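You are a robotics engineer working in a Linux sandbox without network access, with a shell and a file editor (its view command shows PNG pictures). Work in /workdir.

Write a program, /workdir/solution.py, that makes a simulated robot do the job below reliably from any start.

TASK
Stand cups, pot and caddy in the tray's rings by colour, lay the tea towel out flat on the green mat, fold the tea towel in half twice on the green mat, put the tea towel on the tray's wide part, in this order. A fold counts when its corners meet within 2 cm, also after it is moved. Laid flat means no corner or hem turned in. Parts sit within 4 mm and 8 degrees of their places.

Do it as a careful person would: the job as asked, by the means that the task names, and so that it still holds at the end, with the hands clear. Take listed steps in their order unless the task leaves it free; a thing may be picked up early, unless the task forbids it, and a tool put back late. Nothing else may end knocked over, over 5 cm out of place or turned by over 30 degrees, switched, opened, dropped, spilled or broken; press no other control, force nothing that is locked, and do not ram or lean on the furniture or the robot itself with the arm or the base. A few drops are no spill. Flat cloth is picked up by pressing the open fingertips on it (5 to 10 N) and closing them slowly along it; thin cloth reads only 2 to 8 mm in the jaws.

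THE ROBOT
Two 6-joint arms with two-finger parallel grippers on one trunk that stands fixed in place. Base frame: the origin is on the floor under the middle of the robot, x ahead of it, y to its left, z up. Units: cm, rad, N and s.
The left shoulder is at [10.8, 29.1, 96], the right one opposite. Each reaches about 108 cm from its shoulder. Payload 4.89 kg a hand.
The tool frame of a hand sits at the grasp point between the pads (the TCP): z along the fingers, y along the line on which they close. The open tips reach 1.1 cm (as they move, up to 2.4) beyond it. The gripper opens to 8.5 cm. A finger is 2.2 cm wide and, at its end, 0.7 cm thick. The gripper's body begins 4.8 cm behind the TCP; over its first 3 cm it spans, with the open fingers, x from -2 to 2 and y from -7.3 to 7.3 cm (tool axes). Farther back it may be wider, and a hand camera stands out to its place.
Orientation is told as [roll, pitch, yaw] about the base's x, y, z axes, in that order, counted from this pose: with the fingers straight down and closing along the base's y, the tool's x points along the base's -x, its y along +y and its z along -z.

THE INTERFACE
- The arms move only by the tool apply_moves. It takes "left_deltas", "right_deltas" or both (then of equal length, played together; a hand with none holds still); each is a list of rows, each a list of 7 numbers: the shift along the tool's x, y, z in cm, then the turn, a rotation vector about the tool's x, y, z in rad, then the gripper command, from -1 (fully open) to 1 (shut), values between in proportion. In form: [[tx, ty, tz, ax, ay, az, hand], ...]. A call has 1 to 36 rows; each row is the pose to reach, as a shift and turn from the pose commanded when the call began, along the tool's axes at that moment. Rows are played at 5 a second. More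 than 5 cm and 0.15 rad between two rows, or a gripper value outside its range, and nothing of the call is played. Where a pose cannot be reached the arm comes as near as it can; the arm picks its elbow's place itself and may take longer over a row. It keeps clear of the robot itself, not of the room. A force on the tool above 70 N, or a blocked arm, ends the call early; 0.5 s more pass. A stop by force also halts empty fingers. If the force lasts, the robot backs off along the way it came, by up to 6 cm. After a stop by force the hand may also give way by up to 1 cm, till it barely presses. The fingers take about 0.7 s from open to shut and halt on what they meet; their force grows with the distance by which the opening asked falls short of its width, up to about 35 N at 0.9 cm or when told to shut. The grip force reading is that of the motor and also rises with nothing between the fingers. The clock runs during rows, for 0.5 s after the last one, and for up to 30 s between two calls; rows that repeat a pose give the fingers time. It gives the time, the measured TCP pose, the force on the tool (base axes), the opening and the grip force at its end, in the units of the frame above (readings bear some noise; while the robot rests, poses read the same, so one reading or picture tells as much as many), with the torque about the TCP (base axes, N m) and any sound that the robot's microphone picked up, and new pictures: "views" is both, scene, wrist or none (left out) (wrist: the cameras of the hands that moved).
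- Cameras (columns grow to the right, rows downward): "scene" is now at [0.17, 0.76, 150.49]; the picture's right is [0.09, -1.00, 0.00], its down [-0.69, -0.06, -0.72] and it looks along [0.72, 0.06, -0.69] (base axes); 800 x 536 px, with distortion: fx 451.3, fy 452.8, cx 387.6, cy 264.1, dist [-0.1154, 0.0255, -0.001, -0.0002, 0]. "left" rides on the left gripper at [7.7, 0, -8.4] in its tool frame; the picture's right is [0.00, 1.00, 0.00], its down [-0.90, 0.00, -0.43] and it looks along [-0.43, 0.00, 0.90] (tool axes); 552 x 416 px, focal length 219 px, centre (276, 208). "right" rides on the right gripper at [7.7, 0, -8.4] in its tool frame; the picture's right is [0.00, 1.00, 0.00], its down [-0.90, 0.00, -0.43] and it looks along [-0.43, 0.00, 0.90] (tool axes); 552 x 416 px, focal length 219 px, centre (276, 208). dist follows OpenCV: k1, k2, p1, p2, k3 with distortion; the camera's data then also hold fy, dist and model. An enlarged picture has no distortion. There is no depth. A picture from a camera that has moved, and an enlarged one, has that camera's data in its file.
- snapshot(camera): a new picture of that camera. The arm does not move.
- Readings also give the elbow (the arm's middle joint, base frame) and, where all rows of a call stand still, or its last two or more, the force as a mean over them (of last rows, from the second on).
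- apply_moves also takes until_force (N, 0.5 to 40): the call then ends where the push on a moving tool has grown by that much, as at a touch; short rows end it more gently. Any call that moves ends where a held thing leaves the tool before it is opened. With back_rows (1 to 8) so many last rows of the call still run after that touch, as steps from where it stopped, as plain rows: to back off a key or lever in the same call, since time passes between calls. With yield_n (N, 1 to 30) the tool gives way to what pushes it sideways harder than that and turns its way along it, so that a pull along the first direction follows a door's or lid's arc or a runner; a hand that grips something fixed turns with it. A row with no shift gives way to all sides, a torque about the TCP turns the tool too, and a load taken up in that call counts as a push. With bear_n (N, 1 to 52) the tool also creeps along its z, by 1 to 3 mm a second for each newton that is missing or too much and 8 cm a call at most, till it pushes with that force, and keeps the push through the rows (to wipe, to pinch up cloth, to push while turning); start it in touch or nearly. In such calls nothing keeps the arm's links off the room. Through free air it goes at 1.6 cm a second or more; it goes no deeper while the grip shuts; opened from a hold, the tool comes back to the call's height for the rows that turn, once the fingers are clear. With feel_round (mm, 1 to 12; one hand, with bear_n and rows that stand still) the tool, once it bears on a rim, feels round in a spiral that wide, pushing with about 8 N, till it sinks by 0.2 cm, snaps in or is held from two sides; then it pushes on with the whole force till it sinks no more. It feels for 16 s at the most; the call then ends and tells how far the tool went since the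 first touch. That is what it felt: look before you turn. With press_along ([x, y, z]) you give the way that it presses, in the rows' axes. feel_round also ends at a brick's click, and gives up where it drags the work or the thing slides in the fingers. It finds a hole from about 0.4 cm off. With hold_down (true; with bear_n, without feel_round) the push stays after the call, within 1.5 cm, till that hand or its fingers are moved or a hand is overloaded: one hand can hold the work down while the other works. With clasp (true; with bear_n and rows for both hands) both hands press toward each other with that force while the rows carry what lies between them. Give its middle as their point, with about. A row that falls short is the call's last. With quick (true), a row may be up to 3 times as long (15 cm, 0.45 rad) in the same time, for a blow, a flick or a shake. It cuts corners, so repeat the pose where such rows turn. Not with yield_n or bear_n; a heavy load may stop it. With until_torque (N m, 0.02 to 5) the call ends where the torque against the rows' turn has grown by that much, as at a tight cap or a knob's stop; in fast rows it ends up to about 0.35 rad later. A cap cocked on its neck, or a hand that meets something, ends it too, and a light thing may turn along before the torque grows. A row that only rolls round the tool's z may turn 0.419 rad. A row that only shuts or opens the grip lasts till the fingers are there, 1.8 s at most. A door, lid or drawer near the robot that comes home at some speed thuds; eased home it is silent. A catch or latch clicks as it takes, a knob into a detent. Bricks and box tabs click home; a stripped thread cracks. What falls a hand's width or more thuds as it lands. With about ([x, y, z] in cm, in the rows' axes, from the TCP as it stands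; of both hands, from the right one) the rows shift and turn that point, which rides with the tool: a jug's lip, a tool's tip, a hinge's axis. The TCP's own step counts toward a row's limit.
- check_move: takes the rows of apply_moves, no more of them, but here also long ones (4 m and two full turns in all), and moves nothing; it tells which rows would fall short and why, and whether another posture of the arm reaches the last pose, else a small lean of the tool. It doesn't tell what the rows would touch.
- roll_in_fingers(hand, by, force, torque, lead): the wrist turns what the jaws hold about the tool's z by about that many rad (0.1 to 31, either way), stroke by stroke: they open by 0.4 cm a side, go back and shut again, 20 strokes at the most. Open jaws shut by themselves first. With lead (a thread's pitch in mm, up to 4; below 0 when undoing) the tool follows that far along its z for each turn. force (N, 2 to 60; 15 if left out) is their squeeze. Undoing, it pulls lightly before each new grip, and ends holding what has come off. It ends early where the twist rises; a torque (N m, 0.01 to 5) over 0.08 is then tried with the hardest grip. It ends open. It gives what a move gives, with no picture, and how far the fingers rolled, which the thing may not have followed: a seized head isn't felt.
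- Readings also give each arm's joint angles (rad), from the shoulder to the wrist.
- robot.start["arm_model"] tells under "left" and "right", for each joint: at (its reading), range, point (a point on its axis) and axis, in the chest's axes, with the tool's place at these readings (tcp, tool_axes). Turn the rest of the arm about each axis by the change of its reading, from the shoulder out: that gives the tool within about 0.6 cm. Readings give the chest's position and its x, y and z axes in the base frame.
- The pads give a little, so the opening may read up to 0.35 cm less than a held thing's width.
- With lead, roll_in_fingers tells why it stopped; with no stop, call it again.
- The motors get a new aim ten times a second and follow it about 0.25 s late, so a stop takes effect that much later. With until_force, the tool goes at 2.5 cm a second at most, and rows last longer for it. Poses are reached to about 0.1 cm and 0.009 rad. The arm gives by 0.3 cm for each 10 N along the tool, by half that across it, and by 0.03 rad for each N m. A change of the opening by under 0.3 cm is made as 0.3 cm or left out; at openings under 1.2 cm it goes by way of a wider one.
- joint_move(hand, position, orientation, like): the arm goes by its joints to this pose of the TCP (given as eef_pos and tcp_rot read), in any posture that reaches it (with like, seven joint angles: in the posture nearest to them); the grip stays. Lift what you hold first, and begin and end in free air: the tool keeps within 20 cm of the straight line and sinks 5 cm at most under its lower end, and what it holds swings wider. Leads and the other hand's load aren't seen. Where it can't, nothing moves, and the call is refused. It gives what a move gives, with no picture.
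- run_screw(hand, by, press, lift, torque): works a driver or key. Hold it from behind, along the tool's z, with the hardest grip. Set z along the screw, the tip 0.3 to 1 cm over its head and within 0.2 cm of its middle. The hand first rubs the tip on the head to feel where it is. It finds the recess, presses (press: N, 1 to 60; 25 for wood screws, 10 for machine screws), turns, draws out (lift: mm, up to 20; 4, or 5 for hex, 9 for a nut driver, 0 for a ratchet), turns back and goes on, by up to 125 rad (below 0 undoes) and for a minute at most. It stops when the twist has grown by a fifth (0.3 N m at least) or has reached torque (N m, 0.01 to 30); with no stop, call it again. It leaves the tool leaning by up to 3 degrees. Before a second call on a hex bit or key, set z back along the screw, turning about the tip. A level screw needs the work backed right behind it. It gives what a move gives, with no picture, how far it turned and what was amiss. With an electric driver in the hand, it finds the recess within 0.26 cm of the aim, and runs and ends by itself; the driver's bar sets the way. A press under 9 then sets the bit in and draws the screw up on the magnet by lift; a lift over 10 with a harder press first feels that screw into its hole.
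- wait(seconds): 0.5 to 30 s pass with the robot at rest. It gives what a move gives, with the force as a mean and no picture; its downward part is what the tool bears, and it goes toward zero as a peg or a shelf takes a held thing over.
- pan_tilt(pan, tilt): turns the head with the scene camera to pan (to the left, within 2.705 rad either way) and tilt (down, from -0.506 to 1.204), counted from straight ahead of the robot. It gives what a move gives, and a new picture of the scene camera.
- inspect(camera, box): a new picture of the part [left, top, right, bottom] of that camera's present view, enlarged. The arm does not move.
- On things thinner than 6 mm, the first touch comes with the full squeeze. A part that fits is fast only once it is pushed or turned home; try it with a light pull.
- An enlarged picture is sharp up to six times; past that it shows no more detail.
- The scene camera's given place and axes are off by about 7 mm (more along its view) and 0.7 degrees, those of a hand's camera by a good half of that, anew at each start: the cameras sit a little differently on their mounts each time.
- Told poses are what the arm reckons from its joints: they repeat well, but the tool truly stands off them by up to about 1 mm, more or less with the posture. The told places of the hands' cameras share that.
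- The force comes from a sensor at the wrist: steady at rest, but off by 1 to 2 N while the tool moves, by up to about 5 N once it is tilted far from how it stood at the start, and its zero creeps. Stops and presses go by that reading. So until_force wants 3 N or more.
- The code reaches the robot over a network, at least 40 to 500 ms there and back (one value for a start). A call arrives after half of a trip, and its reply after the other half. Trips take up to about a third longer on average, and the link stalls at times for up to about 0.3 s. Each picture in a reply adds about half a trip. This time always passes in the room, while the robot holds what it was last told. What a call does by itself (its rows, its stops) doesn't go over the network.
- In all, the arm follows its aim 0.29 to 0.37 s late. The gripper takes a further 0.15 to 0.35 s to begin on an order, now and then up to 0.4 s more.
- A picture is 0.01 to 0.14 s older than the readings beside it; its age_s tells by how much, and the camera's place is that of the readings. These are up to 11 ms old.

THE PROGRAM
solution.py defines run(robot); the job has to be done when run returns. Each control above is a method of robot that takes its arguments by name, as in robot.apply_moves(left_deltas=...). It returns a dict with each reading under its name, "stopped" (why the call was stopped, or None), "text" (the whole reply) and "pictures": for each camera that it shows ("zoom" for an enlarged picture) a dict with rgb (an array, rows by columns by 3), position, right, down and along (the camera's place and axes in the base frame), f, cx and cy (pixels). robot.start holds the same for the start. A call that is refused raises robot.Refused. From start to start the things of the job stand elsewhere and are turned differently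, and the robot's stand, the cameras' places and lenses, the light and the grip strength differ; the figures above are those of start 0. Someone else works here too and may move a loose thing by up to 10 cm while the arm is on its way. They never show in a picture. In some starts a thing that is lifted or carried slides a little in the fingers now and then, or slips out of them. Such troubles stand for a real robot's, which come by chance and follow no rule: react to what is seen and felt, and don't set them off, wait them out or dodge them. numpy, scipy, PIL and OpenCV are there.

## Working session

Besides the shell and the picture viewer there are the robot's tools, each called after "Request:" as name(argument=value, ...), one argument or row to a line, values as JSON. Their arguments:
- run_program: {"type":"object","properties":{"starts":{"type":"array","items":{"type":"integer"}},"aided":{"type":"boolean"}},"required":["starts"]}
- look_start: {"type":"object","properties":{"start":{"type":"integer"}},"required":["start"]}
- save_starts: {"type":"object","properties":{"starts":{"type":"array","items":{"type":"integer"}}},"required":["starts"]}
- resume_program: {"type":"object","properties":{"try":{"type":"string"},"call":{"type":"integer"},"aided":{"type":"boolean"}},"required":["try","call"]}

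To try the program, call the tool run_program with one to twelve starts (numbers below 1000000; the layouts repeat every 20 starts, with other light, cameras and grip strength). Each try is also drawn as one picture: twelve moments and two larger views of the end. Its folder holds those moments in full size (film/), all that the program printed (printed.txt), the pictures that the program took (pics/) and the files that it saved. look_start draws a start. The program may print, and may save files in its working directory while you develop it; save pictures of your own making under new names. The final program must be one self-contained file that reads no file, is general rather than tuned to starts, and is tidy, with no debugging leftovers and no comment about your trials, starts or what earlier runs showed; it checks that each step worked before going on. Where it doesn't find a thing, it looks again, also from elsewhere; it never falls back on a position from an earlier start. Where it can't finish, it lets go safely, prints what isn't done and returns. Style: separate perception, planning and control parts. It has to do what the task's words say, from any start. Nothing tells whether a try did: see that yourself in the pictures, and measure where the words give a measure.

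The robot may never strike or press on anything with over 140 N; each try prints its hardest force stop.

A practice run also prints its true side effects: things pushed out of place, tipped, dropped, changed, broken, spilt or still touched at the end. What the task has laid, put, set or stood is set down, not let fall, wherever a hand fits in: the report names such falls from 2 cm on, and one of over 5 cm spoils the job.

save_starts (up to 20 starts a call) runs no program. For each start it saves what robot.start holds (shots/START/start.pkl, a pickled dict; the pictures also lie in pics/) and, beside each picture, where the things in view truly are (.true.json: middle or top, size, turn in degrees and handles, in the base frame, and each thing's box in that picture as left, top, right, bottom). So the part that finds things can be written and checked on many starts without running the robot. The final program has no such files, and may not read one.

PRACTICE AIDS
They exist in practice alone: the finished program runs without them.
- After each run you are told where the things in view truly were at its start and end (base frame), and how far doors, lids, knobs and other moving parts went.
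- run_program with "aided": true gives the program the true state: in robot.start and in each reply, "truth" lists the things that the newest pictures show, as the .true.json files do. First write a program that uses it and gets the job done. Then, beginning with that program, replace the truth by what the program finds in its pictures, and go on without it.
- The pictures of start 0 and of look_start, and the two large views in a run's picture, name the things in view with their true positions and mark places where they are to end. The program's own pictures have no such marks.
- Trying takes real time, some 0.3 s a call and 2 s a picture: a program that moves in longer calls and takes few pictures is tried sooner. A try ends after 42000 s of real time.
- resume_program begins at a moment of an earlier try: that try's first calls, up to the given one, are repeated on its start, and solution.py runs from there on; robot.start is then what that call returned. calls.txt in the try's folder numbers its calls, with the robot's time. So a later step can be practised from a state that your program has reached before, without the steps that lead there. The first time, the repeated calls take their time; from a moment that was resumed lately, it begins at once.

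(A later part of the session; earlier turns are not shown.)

```bash
cd /workdir; cat src/72_tea_set.py src/74_towel.py src/76_folds.py
```

```text
# ======================================================================================
# The job: cups, pot and caddy into their rings
# ======================================================================================

@dataclass
class TeaSet:
    """The tray, the kind that each ring is meant for, and the things that were found."""
    tray: Tray
    kinds: list
    things: list
    towel_spots: np.ndarray

    def seated(self, ring):
        return next((thing for thing in self.things if thing.kind is self.kinds[ring]
                     and distance(thing.foot[:2], self.tray.seat(ring)[:2]) < 0.45), None)

    @property
    def loose(self):
        seated = [self.seated(ring) for ring in range(4)]
        return [thing for thing in self.things if thing not in seated]

    def obstacles_for(self, thing):
        return Obstacles(self.tray, [other for other in self.things if other is not thing],
                         self.towel_spots)


def view_tray_side(rig, table, variant):
    """Views of the tray's side of the table from the head and from two places of the left hand."""
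    low, high = table.tray_side
    middle = at_height([(low[0] + high[0]) / 2, table.left_y + 12], table.z)
    swing = 0.35 * (0, 1, -1)[variant % 3]
    rig.park(["left"])
    views = [rig.look("scene", at_height(list(itertools.product(
        (low[0] + 4, high[0] - 2), (table.left_y - 12, table.left_y + 42))), table.z))]
    for aside, yaw in ((8.0, swing - 0.5), (-8.0, swing + 0.5)):
        rig.go("left", rig.arms["left"].viewpoint(middle + (0, aside, 0), 38.0, yaw, 0.15))
        views.append(rig.look("left"))
    return views


def survey_tea_set(rig, table, variant, known=None):
    """Finds the tray and the things. Rings that things hide keep the kinds known before."""
    views = view_tray_side(rig, table, variant)
    tray, fit = refine_tray(views, known.tray, known.things) if known else (None, 0.0)
    tray = tray if fit > 0.5 else find_tray(views, *table.tray_side, table.z)
    kinds = tray and (known.kinds if known else ring_kinds(views, tray))
    if not kinds:
        raise Trouble("the tray and its rings were not found")
    return TeaSet(tray, kinds, find_things(views, *table.tray_side, tray),
                  stripe_spots(views[0], *table.tray_side, table.z + 2.0))


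def holds_thing(rig, kind):
    return rig.asked["left"] + 0.15 < rig.opening("left") < 2 * kind.radius + 0.2


def pick_up(rig, thing, grasp, table):
    """Looks at the thing from close by, grips it and lifts it to the carrying height."""
    width, rise = 2 * thing.kind.radius, (table.z + CARRY_HEIGHT - thing.foot[2]) * UP
    rig.preset(["left"], width + PICK_GAP)
    rig.go("left", grasp.pose(thing.foot + rise))
    view = rig.look("left")
    seen = refine_thing([view], thing, 1.0)
    if seen.score < 0.4 or colour_share([view], thing.kind, seen.foot[None])[0] < 0.45:
        raise Trouble(f"the {thing.kind.name} is no longer where it was")
    thing.foot = seen.foot
    if rig.go_until_touch("left", grasp.pose(thing.foot + 5.0 * UP), grasp.pose(thing.foot),
                          pace=0.5, force=6.0):
        raise Trouble(f"the fingers met something above the {thing.kind.name}")
    rig.grip(["left"], width - SQUEEZE)
    if not holds_thing(rig, thing.kind):
        raise Trouble(f"the {thing.kind.name} is not between the fingers")
    rig.go("left", grasp.pose(thing.foot + rise), pace=2.0)


def sight_ring(rig, tea_set, thing, grasp):
    """Updates the tray's pose from the hand's camera; returns the held foot in tool axes."""
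    view, pose = rig.look("left"), rig.pose("left")
    meant = Thing(thing.kind, pose.place_of(grasp.foot_in_hand))
    held = refine_thing([view], meant, 1.3, np.array([pose.axes[:, 1], UP]))
    held = held if held.score > 0.5 else meant
    others = [other for other in tea_set.things if other is not thing]
    tray, fit = refine_tray([view], tea_set.tray, others + [held], reach=0.6)
    if fit < 0.35:
        raise Trouble("the tray is no longer where it was")
    tea_set.tray = tray
    return (held.foot - pose.position) @ pose.axes


def lower_into_ring(rig, tea_set, thing, ring, grasp):
    """Steers the held thing over its ring by sight and lowers it till it stands on the floor."""
    def over_seat(height):
        return grasp.holding(in_hand, tea_set.tray.seat(ring) + height * UP)

    def on_floor():
        return rig.pose("left").place_of(in_hand)[2] < tea_set.tray.floor_z + 0.35

    in_hand = grasp.foot_in_hand
    rig.go("left", over_seat(CARRY_HEIGHT - Tray.FLOOR), pace=STEADY)
    in_hand = sight_ring(rig, tea_set, thing, grasp)
    for _ in range(2):
        rig.go("left", over_seat(1.9), pace=1.5)
        in_hand = sight_ring(rig, tea_set, thing, grasp)
        rig.go_until_touch("left", over_seat(1.3), over_seat(-0.7), pace=0.2)
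        if not on_floor():
            rig.feel_for_hole("left")
        if on_floor() and holds_thing(rig, thing.kind):
            return tea_set.tray.seat(ring)
    raise Trouble(f"the {thing.kind.name} does not go into its ring")


def let_go_of(rig, kind):
    rig.grip(["left"], 2 * kind.radius + RELEASE_GAP)
    rig.go("left", rig.pose("left").shifted((CARRY_HEIGHT - Tray.FLOOR) * UP), pace=2.0)


def put_back(rig, thing, grasp, table):
    above = grasp.pose(at_height(thing.foot, table.z + CARRY_HEIGHT))
    rig.rise(["left"], above.position[2])
    rig.go("left", above, pace=STEADY)
    rig.go_until_touch("left", grasp.pose(thing.foot - 0.5 * UP), pace=0.4)
    let_go_of(rig, thing.kind)


def fill_ring(rig, table, tea_set, ring):
    """Brings the handiest loose thing of the ring's kind into the ring."""
    kind, arm = tea_set.kinds[ring], rig.arms["left"]
    plans = [(*plan_carry(arm, thing, tea_set.tray.seat(ring), tea_set.obstacles_for(thing)), thing)
             for thing in tea_set.loose if thing.kind is kind]
    cost, at_pick, at_ring, thing = min(plans, key=lambda plan: plan[0], default=(math.inf,) * 4)
    if cost == math.inf:
        raise Trouble(f"no {kind.name} was found within reach")
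    pick_up(rig, thing, at_pick, table)
    try:
        thing.foot = lower_into_ring(rig, tea_set, thing, ring, at_ring)
    except Trouble:
        if holds_thing(rig, kind):
            put_back(rig, thing, at_pick, table)
        raise
    let_go_of(rig, kind)


def seat_tea_set(rig, table, tea_set=None):
    """Fills the rings until a fresh look shows each thing in its own; returns that look."""
    for attempt in range(10):
        try:
            tea_set = survey_tea_set(rig, table, attempt, tea_set)
            empty = [ring for ring in ring_order(rig.arms["left"], tea_set.tray)
                     if not tea_set.seated(ring)]
            if not empty:
                return tea_set
            for ring in empty:
                fill_ring(rig, table, tea_set, ring)
        except Trouble as trouble:
            print(f"Looking again: {trouble}.")
        rig.rise(["left"], table.z + 22)
        rig.preset(["left"], FULLY_OPEN)
    raise Trouble("not all of the cups, pot and caddy could be stood in their rings")


# ======================================================================================
# The job: laying the towel out flat
# ======================================================================================

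FLAT_GAP = 2.5  # between the mat's near side and the spread towel


def look_at_mat(rig, table):
    """The towel as the right hand's camera sees it from above the mat."""
    middle = np.array([table.near_x + 19.0, table.mat.centre[1]])
    rig.move({"left": [Pose([table.near_x + 5.0, table.left_y + 22.0, table.z + 24.0], -0.6)],
              "right": [rig.arms["right"].viewpoint(at_height(middle, table.z), 52.0)]})
    frame = Rectangle(middle + 2.0 * AHEAD, LEFTWARD, table.mat.length + 4, 48.0)
    view = rig.look("right", at_height(frame.corners(), table.z))
    return TowelView(view, table.mat, table.z, is_green)


def draw_out(rig, table, hand, pinch):
    """Lifts the pinched towel till it hangs freely and draws it out across the mat."""
    other = HANDS[1 - HANDS.index(hand)]
    hang = math.hypot(TOWEL_LENGTH, TOWEL_WIDTH) - 3.0
    last = np.array([table.near_x + 4.5, table.mat.centre[1] - SIDE[hand] * 19.5])
    turned = turn_between(pinch.ridge, TRAIL[hand])
    rig.rise([other], table.z + 20, BRISK)
    rig.go(other, PARKED[other])
    carry_cloth(rig, {hand: [
        pinch.at(pinch.spot, table.z + 12), pinch.at(pinch.spot, table.z + hang + 1, turned / 2),
        *(pinch.at(last + (hang - gone) * TRAIL[hand], table.z + height, turned)
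          for gone, height in [(0.0, hang + 1), *laying_track(hang, 0.0, 1.6)])]}, 4.0)
    release_cloth(rig, [hand], table.clear_z)


def fetch_towel(rig, table, tea_set, misses):
    """Brings the towel from the tray's side of the table onto the mat."""
    rig.park(HANDS)
    spots = stripe_spots(rig.look("scene"), *table.tray_side, table.z + 2.0)
    middle = spots.mean(axis=0) if len(spots) > 3 else np.mean(table.tray_side, axis=0)
    for standoff in (46.0, 30.0):
        rig.go("left", rig.arms["left"].viewpoint(at_height(middle, table.z), standoff, 0.0, -0.2))
        spots = stripe_spots(rig.look("left"), middle - 30, middle + 30, table.z + 1.0, 0.25)
        if len(spots) < 40:
            raise Trouble("the towel was not found")
        middle = spots[spots[:, 1] > np.median(spots[:, 1])].mean(axis=0)
    pinch = plan_fetch(rig.arms["left"], spots, tea_set.obstacles_for(None), misses)
    if pinch is None:
        raise Trouble("the fingers cannot get at the towel")
    misses.places.append(pinch.spot)
    take_cloth(rig, {"left": pinch}, table.clear_z)
    draw_out(rig, table, "left", pinch)


def spread_out(rig, table, pinches):
    """Lifts the towel with both hands, pulls it taut and lays it out toward the robot.

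    The pinched hem is let go beyond the table's edge, where the fold that a pinch leaves
    falls open.
    """
    take_cloth(rig, pinches, table.clear_z)
    hold, hang, drag = Hold(pinches), TOWEL_WIDTH - 4.2, 10.0
    first = np.array([table.near_x - table.edge_gap - 1.5 + hang + drag, table.mat.centre[1]])
    hold.span -= 1.5
    carry_cloth(rig, hold.paths(hold.lifting(first, math.pi / 2, table.z, hang + 2.5)), 4.0)
    hold.span = pull_taut(rig) - 0.5
    carry_cloth(rig, hold.paths([(first - gone * AHEAD, table.z + height, math.pi / 2)
                                 for gone, height in laying_track(hang, drag, 2.0)]), STEADY)
    release_cloth(rig, HANDS, table.clear_z)


def slide_onto_mat(rig, table, towel):
    """Slides a towel that lies over the mat's near side away from the robot."""
    far_x = np.percentile(towel.outline[:, 0], 90)
    shift = np.clip(table.near_x + FLAT_GAP + TOWEL_WIDTH - far_x, 4.0, 15.0) * AHEAD
    slide_cloth(rig, {hand: plan_slide(rig.arms[hand], spot, shift, table.z)
                      for hand, spot in press_spots(towel).items()}, table.clear_z)


def flat_outline(towel, table):
    """The towel's rectangle if it lies open and square on the mat, with nothing turned in."""
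    if towel.area < 0.95 * TOWEL_LENGTH * TOWEL_WIDTH:
        return None
    outline, misfit = towel.rectangle()
    whole = outline.length > TOWEL_LENGTH - 0.8 and outline.width > TOWEL_WIDTH - 0.7
    handy = abs(outline.along[1]) > 0.94 and outline.centre[0] < table.near_x + 20.0
    return outline if whole and handy and misfit < 1.0 else None


def open_further(rig, table, towel, misses):
    """Takes the towel on the mat by two tips if two are far enough apart, else by one."""
    pinches = plan_spread(rig.arms, towel, table.z, misses)
    if pinches:
        misses.places += [pinch.spot for pinch in pinches.values()]
        spread_out(rig, table, pinches)
        return
    lift = plan_lift(rig.arms, towel, table.z, misses)
    if lift is None:
        raise Trouble("no tip of the towel is within reach")
    hand, pinch = lift
    misses.places.append(pinch.spot)
    take_cloth(rig, {hand: pinch}, table.clear_z)
    draw_out(rig, table, hand, pinch)


def free_hands(rig, table):
    """After a mishap: lets go of the towel, laying it down first if a hand has it in the air."""
    aloft = [hand for hand in HANDS if holds_cloth(rig, hand) and rig.tip(hand)[2] > table.z + 4][:1]
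    release_cloth(rig, [hand for hand in HANDS if hand not in aloft], table.clear_z)
    for hand in aloft:
        pinch = Pinch(rig.arms[hand], rig.tip(hand)[:2], TRAIL[hand], 0.0, rig.pose(hand))
        try:
            draw_out(rig, table, hand, pinch)
        except Trouble:
            release_cloth(rig, [hand], table.clear_z)


def lay_flat(rig, table, tea_set):
    """Works on the towel until a fresh look shows it flat on the mat; returns its outline."""
    misses, slid = Misses(), False
    for _ in range(24):
        try:
            towel = look_at_mat(rig, table)
            outline = flat_outline(towel, table)
            if outline:
                return outline
            at_near_side = (towel.outline[:, 0] < table.near_x + 0.9).sum() > 40
            slid = at_near_side and not slid
            if towel.area < 120:
                fetch_towel(rig, table, tea_set, misses)
            elif slid:
                slide_onto_mat(rig, table, towel)
            else:
                open_further(rig, table, towel, misses)
            misses = Misses()
        except Trouble as trouble:
            print(f"Looking again: {trouble}.")
            free_hands(rig, table)
    raise Trouble("the towel could not be laid flat")


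# ======================================================================================
# The job: folding the towel and putting it on the tray
# ======================================================================================

def folded_outline(towel, length, width, leeway):
    """The rectangle of a folded towel, provided that its layers lie on each other."""
    if towel.area < 0.7 * length * width:
        raise Trouble("the towel does not lie as it was folded")
    outline, misfit = towel.rectangle()
    if max(outline.length - length, outline.width - width, misfit) > leeway:
        raise Trouble("the folded towel's corners do not meet")
    return outline


def fold_at(rig, table, pinches, first, way, bearing, hang, lean):
    """Lifts the towel by its crease so that the halves hang together, and lays them out."""
    if pinches is None:
        raise Trouble("the towel's middle line is out of reach")
    take_cloth(rig, pinches, table.clear_z)
    hold = Hold(pinches)
    hold.span -= 0.1
    carry_cloth(rig, hold.paths(hold.lifting(first, bearing, table.z, hang + 2.0)), STEADY)
    carry_cloth(rig, hold.paths([
        (first + gone * way, table.z + height, bearing, -lean * min(gone / hang, 1.0) * way)
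        for gone, height in laying_track(hang, 8.0, 1.0 + lean)]), 2.5)
    release_cloth(rig, HANDS, table.clear_z)


def fold_first(rig, table, flat):
    """Halves the towel's length; the crease ends on the left. Returns the new outline.

    The half that ends underneath takes the longer way round the bend at the fingers, so the
    crease is pinched a little off the middle.
    """
    leftward = flat.along * np.sign(flat.along[1])
    pinches = plan_crease(rig.arms, flat.centre - 0.4 * leftward, left_of(leftward), flat.width,
                          table.z, 1)
    first = np.array([table.near_x + FLAT_GAP + TOWEL_WIDTH / 2, table.mat.centre[1] - 15.0])
    fold_at(rig, table, pinches, first, LEFTWARD, math.pi, (TOWEL_LENGTH - PINCH_OPENINGS[1]) / 2, 0.0)
    return folded_outline(look_at_mat(rig, table), TOWEL_WIDTH, TOWEL_LENGTH / 2, 3.0)


def fold_second(rig, table, half):
    """Halves the towel's width; the crease ends on the near side. Returns the new outline."""
    away = half.along * np.sign(half.along[0])
    pinches = plan_crease(rig.arms, half.centre + 0.45 * away, left_of(away), half.width, table.z, 2)
    first = np.array([table.near_x + 25.0, half.centre[1]])
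    fold_at(rig, table, pinches, first, -AHEAD, math.pi / 2, (TOWEL_WIDTH - PINCH_OPENINGS[2]) / 2, 0.6)
    return folded_outline(look_at_mat(rig, table), TOWEL_LENGTH / 2, TOWEL_WIDTH / 2, 3.0)


def sight_tray(rig, table, tea_set):
    """Looks with the head whether the tray still stands where it did, and notes it if not."""
    view = rig.look("scene", at_height(tea_set.tray.footprint.corners(8.0), table.z))
    if refine_tray([view], tea_set.tray, tea_set.things)[1] < 0.35:
        tea_set.tray = find_tray([view], *table.tray_side, table.z) or tea_set.tray


def tow_onto_tray(rig, table, tea_set, packet):
    """Tows the folded towel by its closed end into the wide part and smooths the pinch out."""
    def tow(stations):
        carry_cloth(rig, {"left": [pinch.at(place, z, bearing - angle_of(way))
                                   for place, z, bearing in stations]}, 2.5)

    way, opening = packet.along * np.sign(packet.along[1]), PINCH_OPENINGS[4]
    lead = packet.length / 2 - 2.2 - opening
    start = packet.centre + lead * way
    pinch, _ = plan_pinch(rig.arms["left"], start + opening / 2 * way, -left_of(way), table.z + 0.3,
                          opening)
    if pinch is None:
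        raise Trouble("the folded towel is out of reach")
    rig.park(["right"])
    sight_tray(rig, table, tea_set)
    take_cloth(rig, {"left": pinch}, table.clear_z, way)
    tow(towing_track(tea_set.tray, start, angle_of(way), lead)[:-10])
    sight_tray(rig, table, tea_set)
    tow(towing_track(tea_set.tray, start, angle_of(way), lead)[-10:])
    rig.sweep_jaws(["left"], opening, SPREAD_PRESS, way_into(tea_set.tray))
    rig.rise(["left"], table.clear_z)


def look_at_wide_part(rig, tray):
    place = tray.wide_part
    rig.go("left", rig.arms["left"].viewpoint(at_height(place.centre, tray.floor_z), 32.0))
    return TowelView(rig.look("left", at_height(place.corners(2.0), tray.floor_z)), place,
                     tray.floor_z, is_wood)


def fold_onto_tray(rig, table, tea_set):
    """Spreads, folds and moves the towel; begins anew if a fold or the move goes wrong."""
    for _ in range(4):
        flat = lay_flat(rig, table, tea_set)
        try:
            packet = fold_second(rig, table, fold_first(rig, table, flat))
            tow_onto_tray(rig, table, tea_set, packet)
            folded_outline(look_at_wide_part(rig, tea_set.tray), TOWEL_LENGTH / 2, TOWEL_WIDTH / 2, 4.0)
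            return
        except Trouble as trouble:
            print(f"Beginning anew with the towel: {trouble}.")
            free_hands(rig, table)
    raise Trouble("the towel could not be folded and put on the tray")
```

```bash
cd /workdir; cat src/42_grasps.py; sed -n 1,110p src/26_things.py; cat tmp/v.sh tmp/pl.sh tmp/lg.sh tmp/load.py; ls runs | tail -8
```

```text
# ======================================================================================
# Planning: how to hold a round thing on its way to a ring
# ======================================================================================

PAD_POINT = np.array([0.0, 0.0, 0.9])
CARRY_HEIGHT = 7.2
PICK_GAP, RELEASE_GAP, SQUEEZE = 1.6, 0.6, 0.7


@dataclass
class Grasp:
    """Jaws round an upright thing, leaned about their closing line so that it stays upright."""
    yaw: float
    lean: float
    lift: float = 0.0

    @property
    def foot_in_hand(self):
        """Where the thing's foot is meant to be, in tool axes."""
        sine, cosine = math.sin(self.lean), math.cos(self.lean)
        height = 1.95 + self.lift + cosine + FINGER_HALF_WIDTH * abs(sine)
        return PAD_POINT + height * np.array([sine, 0.0, cosine])

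    def holding(self, tool_point, place):
        return Pose.placing(tool_point, place, self.yaw, self.lean * heading(self.yaw))

    def pose(self, foot):
        return self.holding(self.foot_in_hand, foot)


class Obstacles:
    """What stands on the table: the tray, upright things and the heaped towel."""

    def __init__(self, tray, things, towel_spots):
        self.tray = tray
        self.posts = np.array([[*thing.foot[:2], thing.kind.radius, thing.foot[2] + thing.kind.height]
                               for thing in things]).reshape(-1, 4)
        self.soft_posts = np.array([[*spot, 1.5, tray.table_z + 5.0]
                                    for spot in towel_spots]).reshape(-1, 4)

    @staticmethod
    def room(aside, above):
        return np.hypot(np.maximum(aside, 0), np.maximum(above, 0)) + np.minimum(
            np.maximum(aside, above), 0)

    def room_to_posts(self, posts, centres, radii):
        aside = np.linalg.norm(centres[:, None, :2] - posts[:, :2], axis=2) - posts[:, 2]
        room = self.room(aside, centres[:, 2:] - posts[:, 3]) - radii[:, None]
        return room.min(initial=math.inf)

    def leave_room_for(self, pinch):
        """Whether a hand that pinches cloth is clear of the things and of the tray's walls."""
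        centres, radii = hand_shape(pinch.opening)
        room = max(-self.tray.footprint.margin(pinch.spot), self.tray.wide_part.margin(pinch.spot))
        return (room > pinch.opening / 2 + 1.3
                and self.room_to_posts(self.posts, pinch.pose.place_of(centres), radii) > 0.5)

    def crowding(self, pose, shape):
        """A cost for how near the hand comes to anything; infinite where it would touch."""
        centres, radii = pose.place_of(shape[0]), shape[1]
        heights = centres[:, 2] - self.tray.table_z
        to_tray = self.room(-self.tray.footprint.margin(centres), heights - Tray.HEIGHT)
        to_things = self.room_to_posts(self.posts, centres, radii)
        to_flats = (np.minimum(to_tray, heights) - radii).min()
        if min(to_things, to_flats) < 0.25:
            return math.inf
        return (0.5 / min(to_things, 1.8) + 0.1 / min(to_flats, 0.6)
                + 0.15 * max(0.0, -self.room_to_posts(self.soft_posts, centres, radii)))


def plan_carry(arm, thing, goal, obstacles):
    """The cheapest way to bring a thing to a goal: cost, grasp at its place, grasp at the goal."""
    def options(foot, gap, lean, lift):
        shape = hand_shape(2 * thing.kind.radius + gap)
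        rise = (obstacles.tray.table_z + CARRY_HEIGHT - foot[2]) * UP
        for yaw in np.arange(-3.2, 3.2, 0.16):
            grasp = Grasp(yaw, lean, lift)
            pose = grasp.pose(foot)
            if arm.reaches(pose.shifted(rise), 1.5) and arm.reaches(pose, 1.5):
                cost = obstacles.crowding(pose, shape) + 0.04 * abs(yaw)
                if cost < math.inf:
                    yield cost, grasp

    best = (math.inf, None, None)
    for lean, lift in sorted(itertools.product(np.arange(-0.9, 0.91, 0.1), (0.0, 0.6)),
                             key=lambda pair: abs(pair[0])):
        extra = 1.2 * lean ** 2 + 0.5 * lift
        if extra < best[0]:
            ends = itertools.product(options(thing.foot, PICK_GAP, lean, lift),
                                     options(goal, RELEASE_GAP, lean, lift))
            plans = [(extra + a + b + 0.06 * abs(pick.yaw - place.yaw), pick, place)
                     for (a, pick), (b, place) in ends]
            best = min(plans + [best], key=lambda plan: plan[0])
    return best


def ring_order(arm, tray):
    """The rings along their row from the far end on, so that the hand needn't reach over any."""
    far_first = distance(tray.seat(0), arm.base) > distance(tray.seat(3), arm.base)
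    return (0, 1, 2, 3) if far_first else (3, 2, 1, 0)


# ======================================================================================
# Perception: cups, pot, caddy and tray
# ======================================================================================

@dataclass(frozen=True)
class Kind:
    """A round thing: its body's profile and the level circles seen on it, as (height, radius)."""
    name: str
    count: int
    has_colour: object
    profile: tuple
    circles: tuple
    height: float

    @property
    def radius(self):
        return max(radius for _, radius in self.profile)

    def outline(self, view, foot):
        return joined([silhouette(view, foot, self.profile, 40)]
                      + [circle(foot + z * UP, radius, round(8 * radius) + 4)
                         for z, radius in self.circles])


CUP = Kind("cup", 2, is_green, ((0, 2.05), (0.6, 2.22), (2, 2.65), (3.5, 2.76), (5.13, 2.8)),
           ((5.13, 2.8), (5.13, 2.48)), 5.2)
POT = Kind("pot", 1, is_white, ((0, 2.33), (0.8, 2.55), (1.7, 2.68), (2.6, 2.72), (4.24, 2.62)),
           ((4.24, 2.62), (5.45, 0.61)), 5.7)
CADDY = Kind("caddy", 1, is_red, ((0, 2.33), (4.9, 2.45), (5.68, 2.45)), ((5.68, 2.45),), 5.7)
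KINDS = (CUP, POT, CADDY)


@dataclass(eq=False)
class Thing:
    kind: Kind
    foot: np.ndarray
    score: float = 0.0


@dataclass
class Tray:
    """The tray; `yaw` points from its rings to its wide part."""
    centre: np.ndarray
    yaw: float
    table_z: float

    HALF, WALL, HEIGHT, FLOOR = 14.2, 0.6, 1.95, 0.6
    RING_ROW, RING_PITCH, RING_HEIGHT, RING_RADII = 10.16, 6.8, 1.32, (2.51, 2.96)
    DIVIDER = (6.17, 6.67)

    @property
    def floor_z(self):
        return self.table_z + self.FLOOR

    @property
    def footprint(self):
        return Rectangle(self.centre, heading(self.yaw), 2 * self.HALF, 2 * self.HALF)

    @property
    def wide_part(self):
        inner, divider = self.HALF - self.WALL, self.DIVIDER[0]
        return Rectangle(self.centre + (inner - divider) / 2 * heading(self.yaw),
                         left_of(heading(self.yaw)), 2 * inner, inner + divider)

    def seat(self, ring):
        """The middle of a ring's floor."""
        ahead = heading(self.yaw)
        return at_height(self.centre - self.RING_ROW * ahead
                         + (ring - 1.5) * self.RING_PITCH * left_of(ahead), self.floor_z)

    def ground_at(self, xy):
        return self.floor_z if self.footprint.margin(xy) > 0 else self.table_z

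    def outline(self, fine=True):
        """The top edges of rings and walls, or only their middle lines."""
        def edges_of(pair):
            return pair if fine else [np.mean(pair)]

        ahead = at_height(heading(self.yaw), 0.0)
        aside = np.cross(UP, ahead)
        top = at_height(self.centre, self.table_z + self.HEIGHT)
        parts = [circle(self.seat(ring) + (self.RING_HEIGHT - self.FLOOR) * UP, radius, 24)
                 for ring in range(4) for radius in edges_of(self.RING_RADII)]
        walls = [(sign * offset * out, run) for out, run in ((ahead, aside), (aside, ahead))
                 for sign in (-1, 1) for offset in edges_of((self.HALF - self.WALL, self.HALF))]
        walls += [(-offset * ahead, aside) for offset in edges_of(self.DIVIDER)]
        stations = np.linspace(-12, 12, 14)[:, None]
        parts += [(top + middle + stations * run, np.tile(run, (14, 1))) for middle, run in walls]
        return joined(parts)


def hidden_by(view, points, things):
    """Which points lie behind any of the things, as a camera sees them."""
    hidden = np.zeros(len(points), bool)
    for thing in things:
        for z in np.arange(0.0, thing.kind.height + 0.6, 1.0) + thing.foot[2]:
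            share = (z - points[:, 2]) / (view.position[2] - points[:, 2])
            crossing = points[:, :2] + share[:, None] * (view.position[:2] - points[:, :2])
            near = np.linalg.norm(crossing - thing.foot[:2], axis=1) < thing.kind.radius + 0.3
            hidden |= near & (share > 0)
    return hidden


def refine_tray(views, tray, things=(), reach=0.8):
    """The tray's exact pose near a guess, and how well it fits (0 to 1)."""
    def posed(pose):
        return Tray(pose[:2], pose[2] / 10, tray.table_z)

#!/bin/bash
# v.sh RUN [COLS WIDTH]: summary + montage
cd /workdir; rm -f tmp/m.png; date; tmp/pl.sh $1; grep -o 'w0\.[0-9]*' runs/$1/log.txt | tr '\n' ' '; grep -n 'reach\|short' runs/$1/log.txt | cut -c1-300
python3 tmp/mont.py ${2:-4} ${3:-400} $(ls runs/$1/s[0-9]*.png runs/$1/top*.png 2>/dev/null)
#!/bin/bash
# pl.sh RUN: picture lines + widths only, and a montage
grep -E 'pic |>|PRINT|Error|END|^[a-z]' /workdir/runs/$1/log.txt | sed -e 's/np.float64(\([^)]*\))/\1/g; s/array(\(\[[^]]*\]\))/\1/g; s/, /,/g; s/  */ /g; s/ pic [a-z]* towel//; s/,7\([0-9]\.[0-9]\)\]/,\1]/g' | uniq -f1 | cut -c1-${2:-200}
#!/bin/bash
# lg.sh RUN FROM TO [WIDTH]: compact log
sed -n "$2,$3p" /workdir/runs/$1/log.txt | sed -e 's/np.float64(\([^)]*\))/\1/g; s/array(\(\[[^]]*\]\))/\1/g; s/\([0-9]\.[0-9][0-9]\)[0-9]\+/\1/g; s/ real / /; s/, /,/g; s/  */ /g; s/stopped in row/STOP/; s/ g[0-9.-]*//g' | cut -c1-${4:-260}
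import glob,pickle,json,time,sys,os
for f in sorted(glob.glob('/workdir/src/*.py')): exec(compile(open(f).read(),f,'exec'))
def thing(truth, name): return [t for t in truth if t['name'] == name]
def data(s): return pickle.load(open(f'/workdir/runs/006_start{s}/data.pkl','rb'))
def loadpic(f):
    p=json.load(open(f[:-4]+'.json')); p['rgb']=cv2.imread(f)[...,::-1].copy(); return p
def save(img,f='m'): cv2.imwrite(f'/workdir/tmp/{f}.png',np.clip(img,0,255).astype(np.uint8)[...,::-1])
def tile(ims,cols):
    h=max(i.shape[0] for i in ims); w=max(i.shape[1] for i in ims); rows=-(-len(ims)//cols)
    W=np.zeros((h*rows,w*cols,3),np.float32)
    for k,i in enumerate(ims): W[k//cols*h:k//cols*h+i.shape[0],k%cols*w:k%cols*w+i.shape[1]]=i
    return W
SS=(0,3,5,7,9,12,14,16)
np.set_printoptions(precision=2,suppress=True,linewidth=160)
012_start1
013_start1
014_start1
015_start1
016_start1
017_start1
018_start1
019_start1
```

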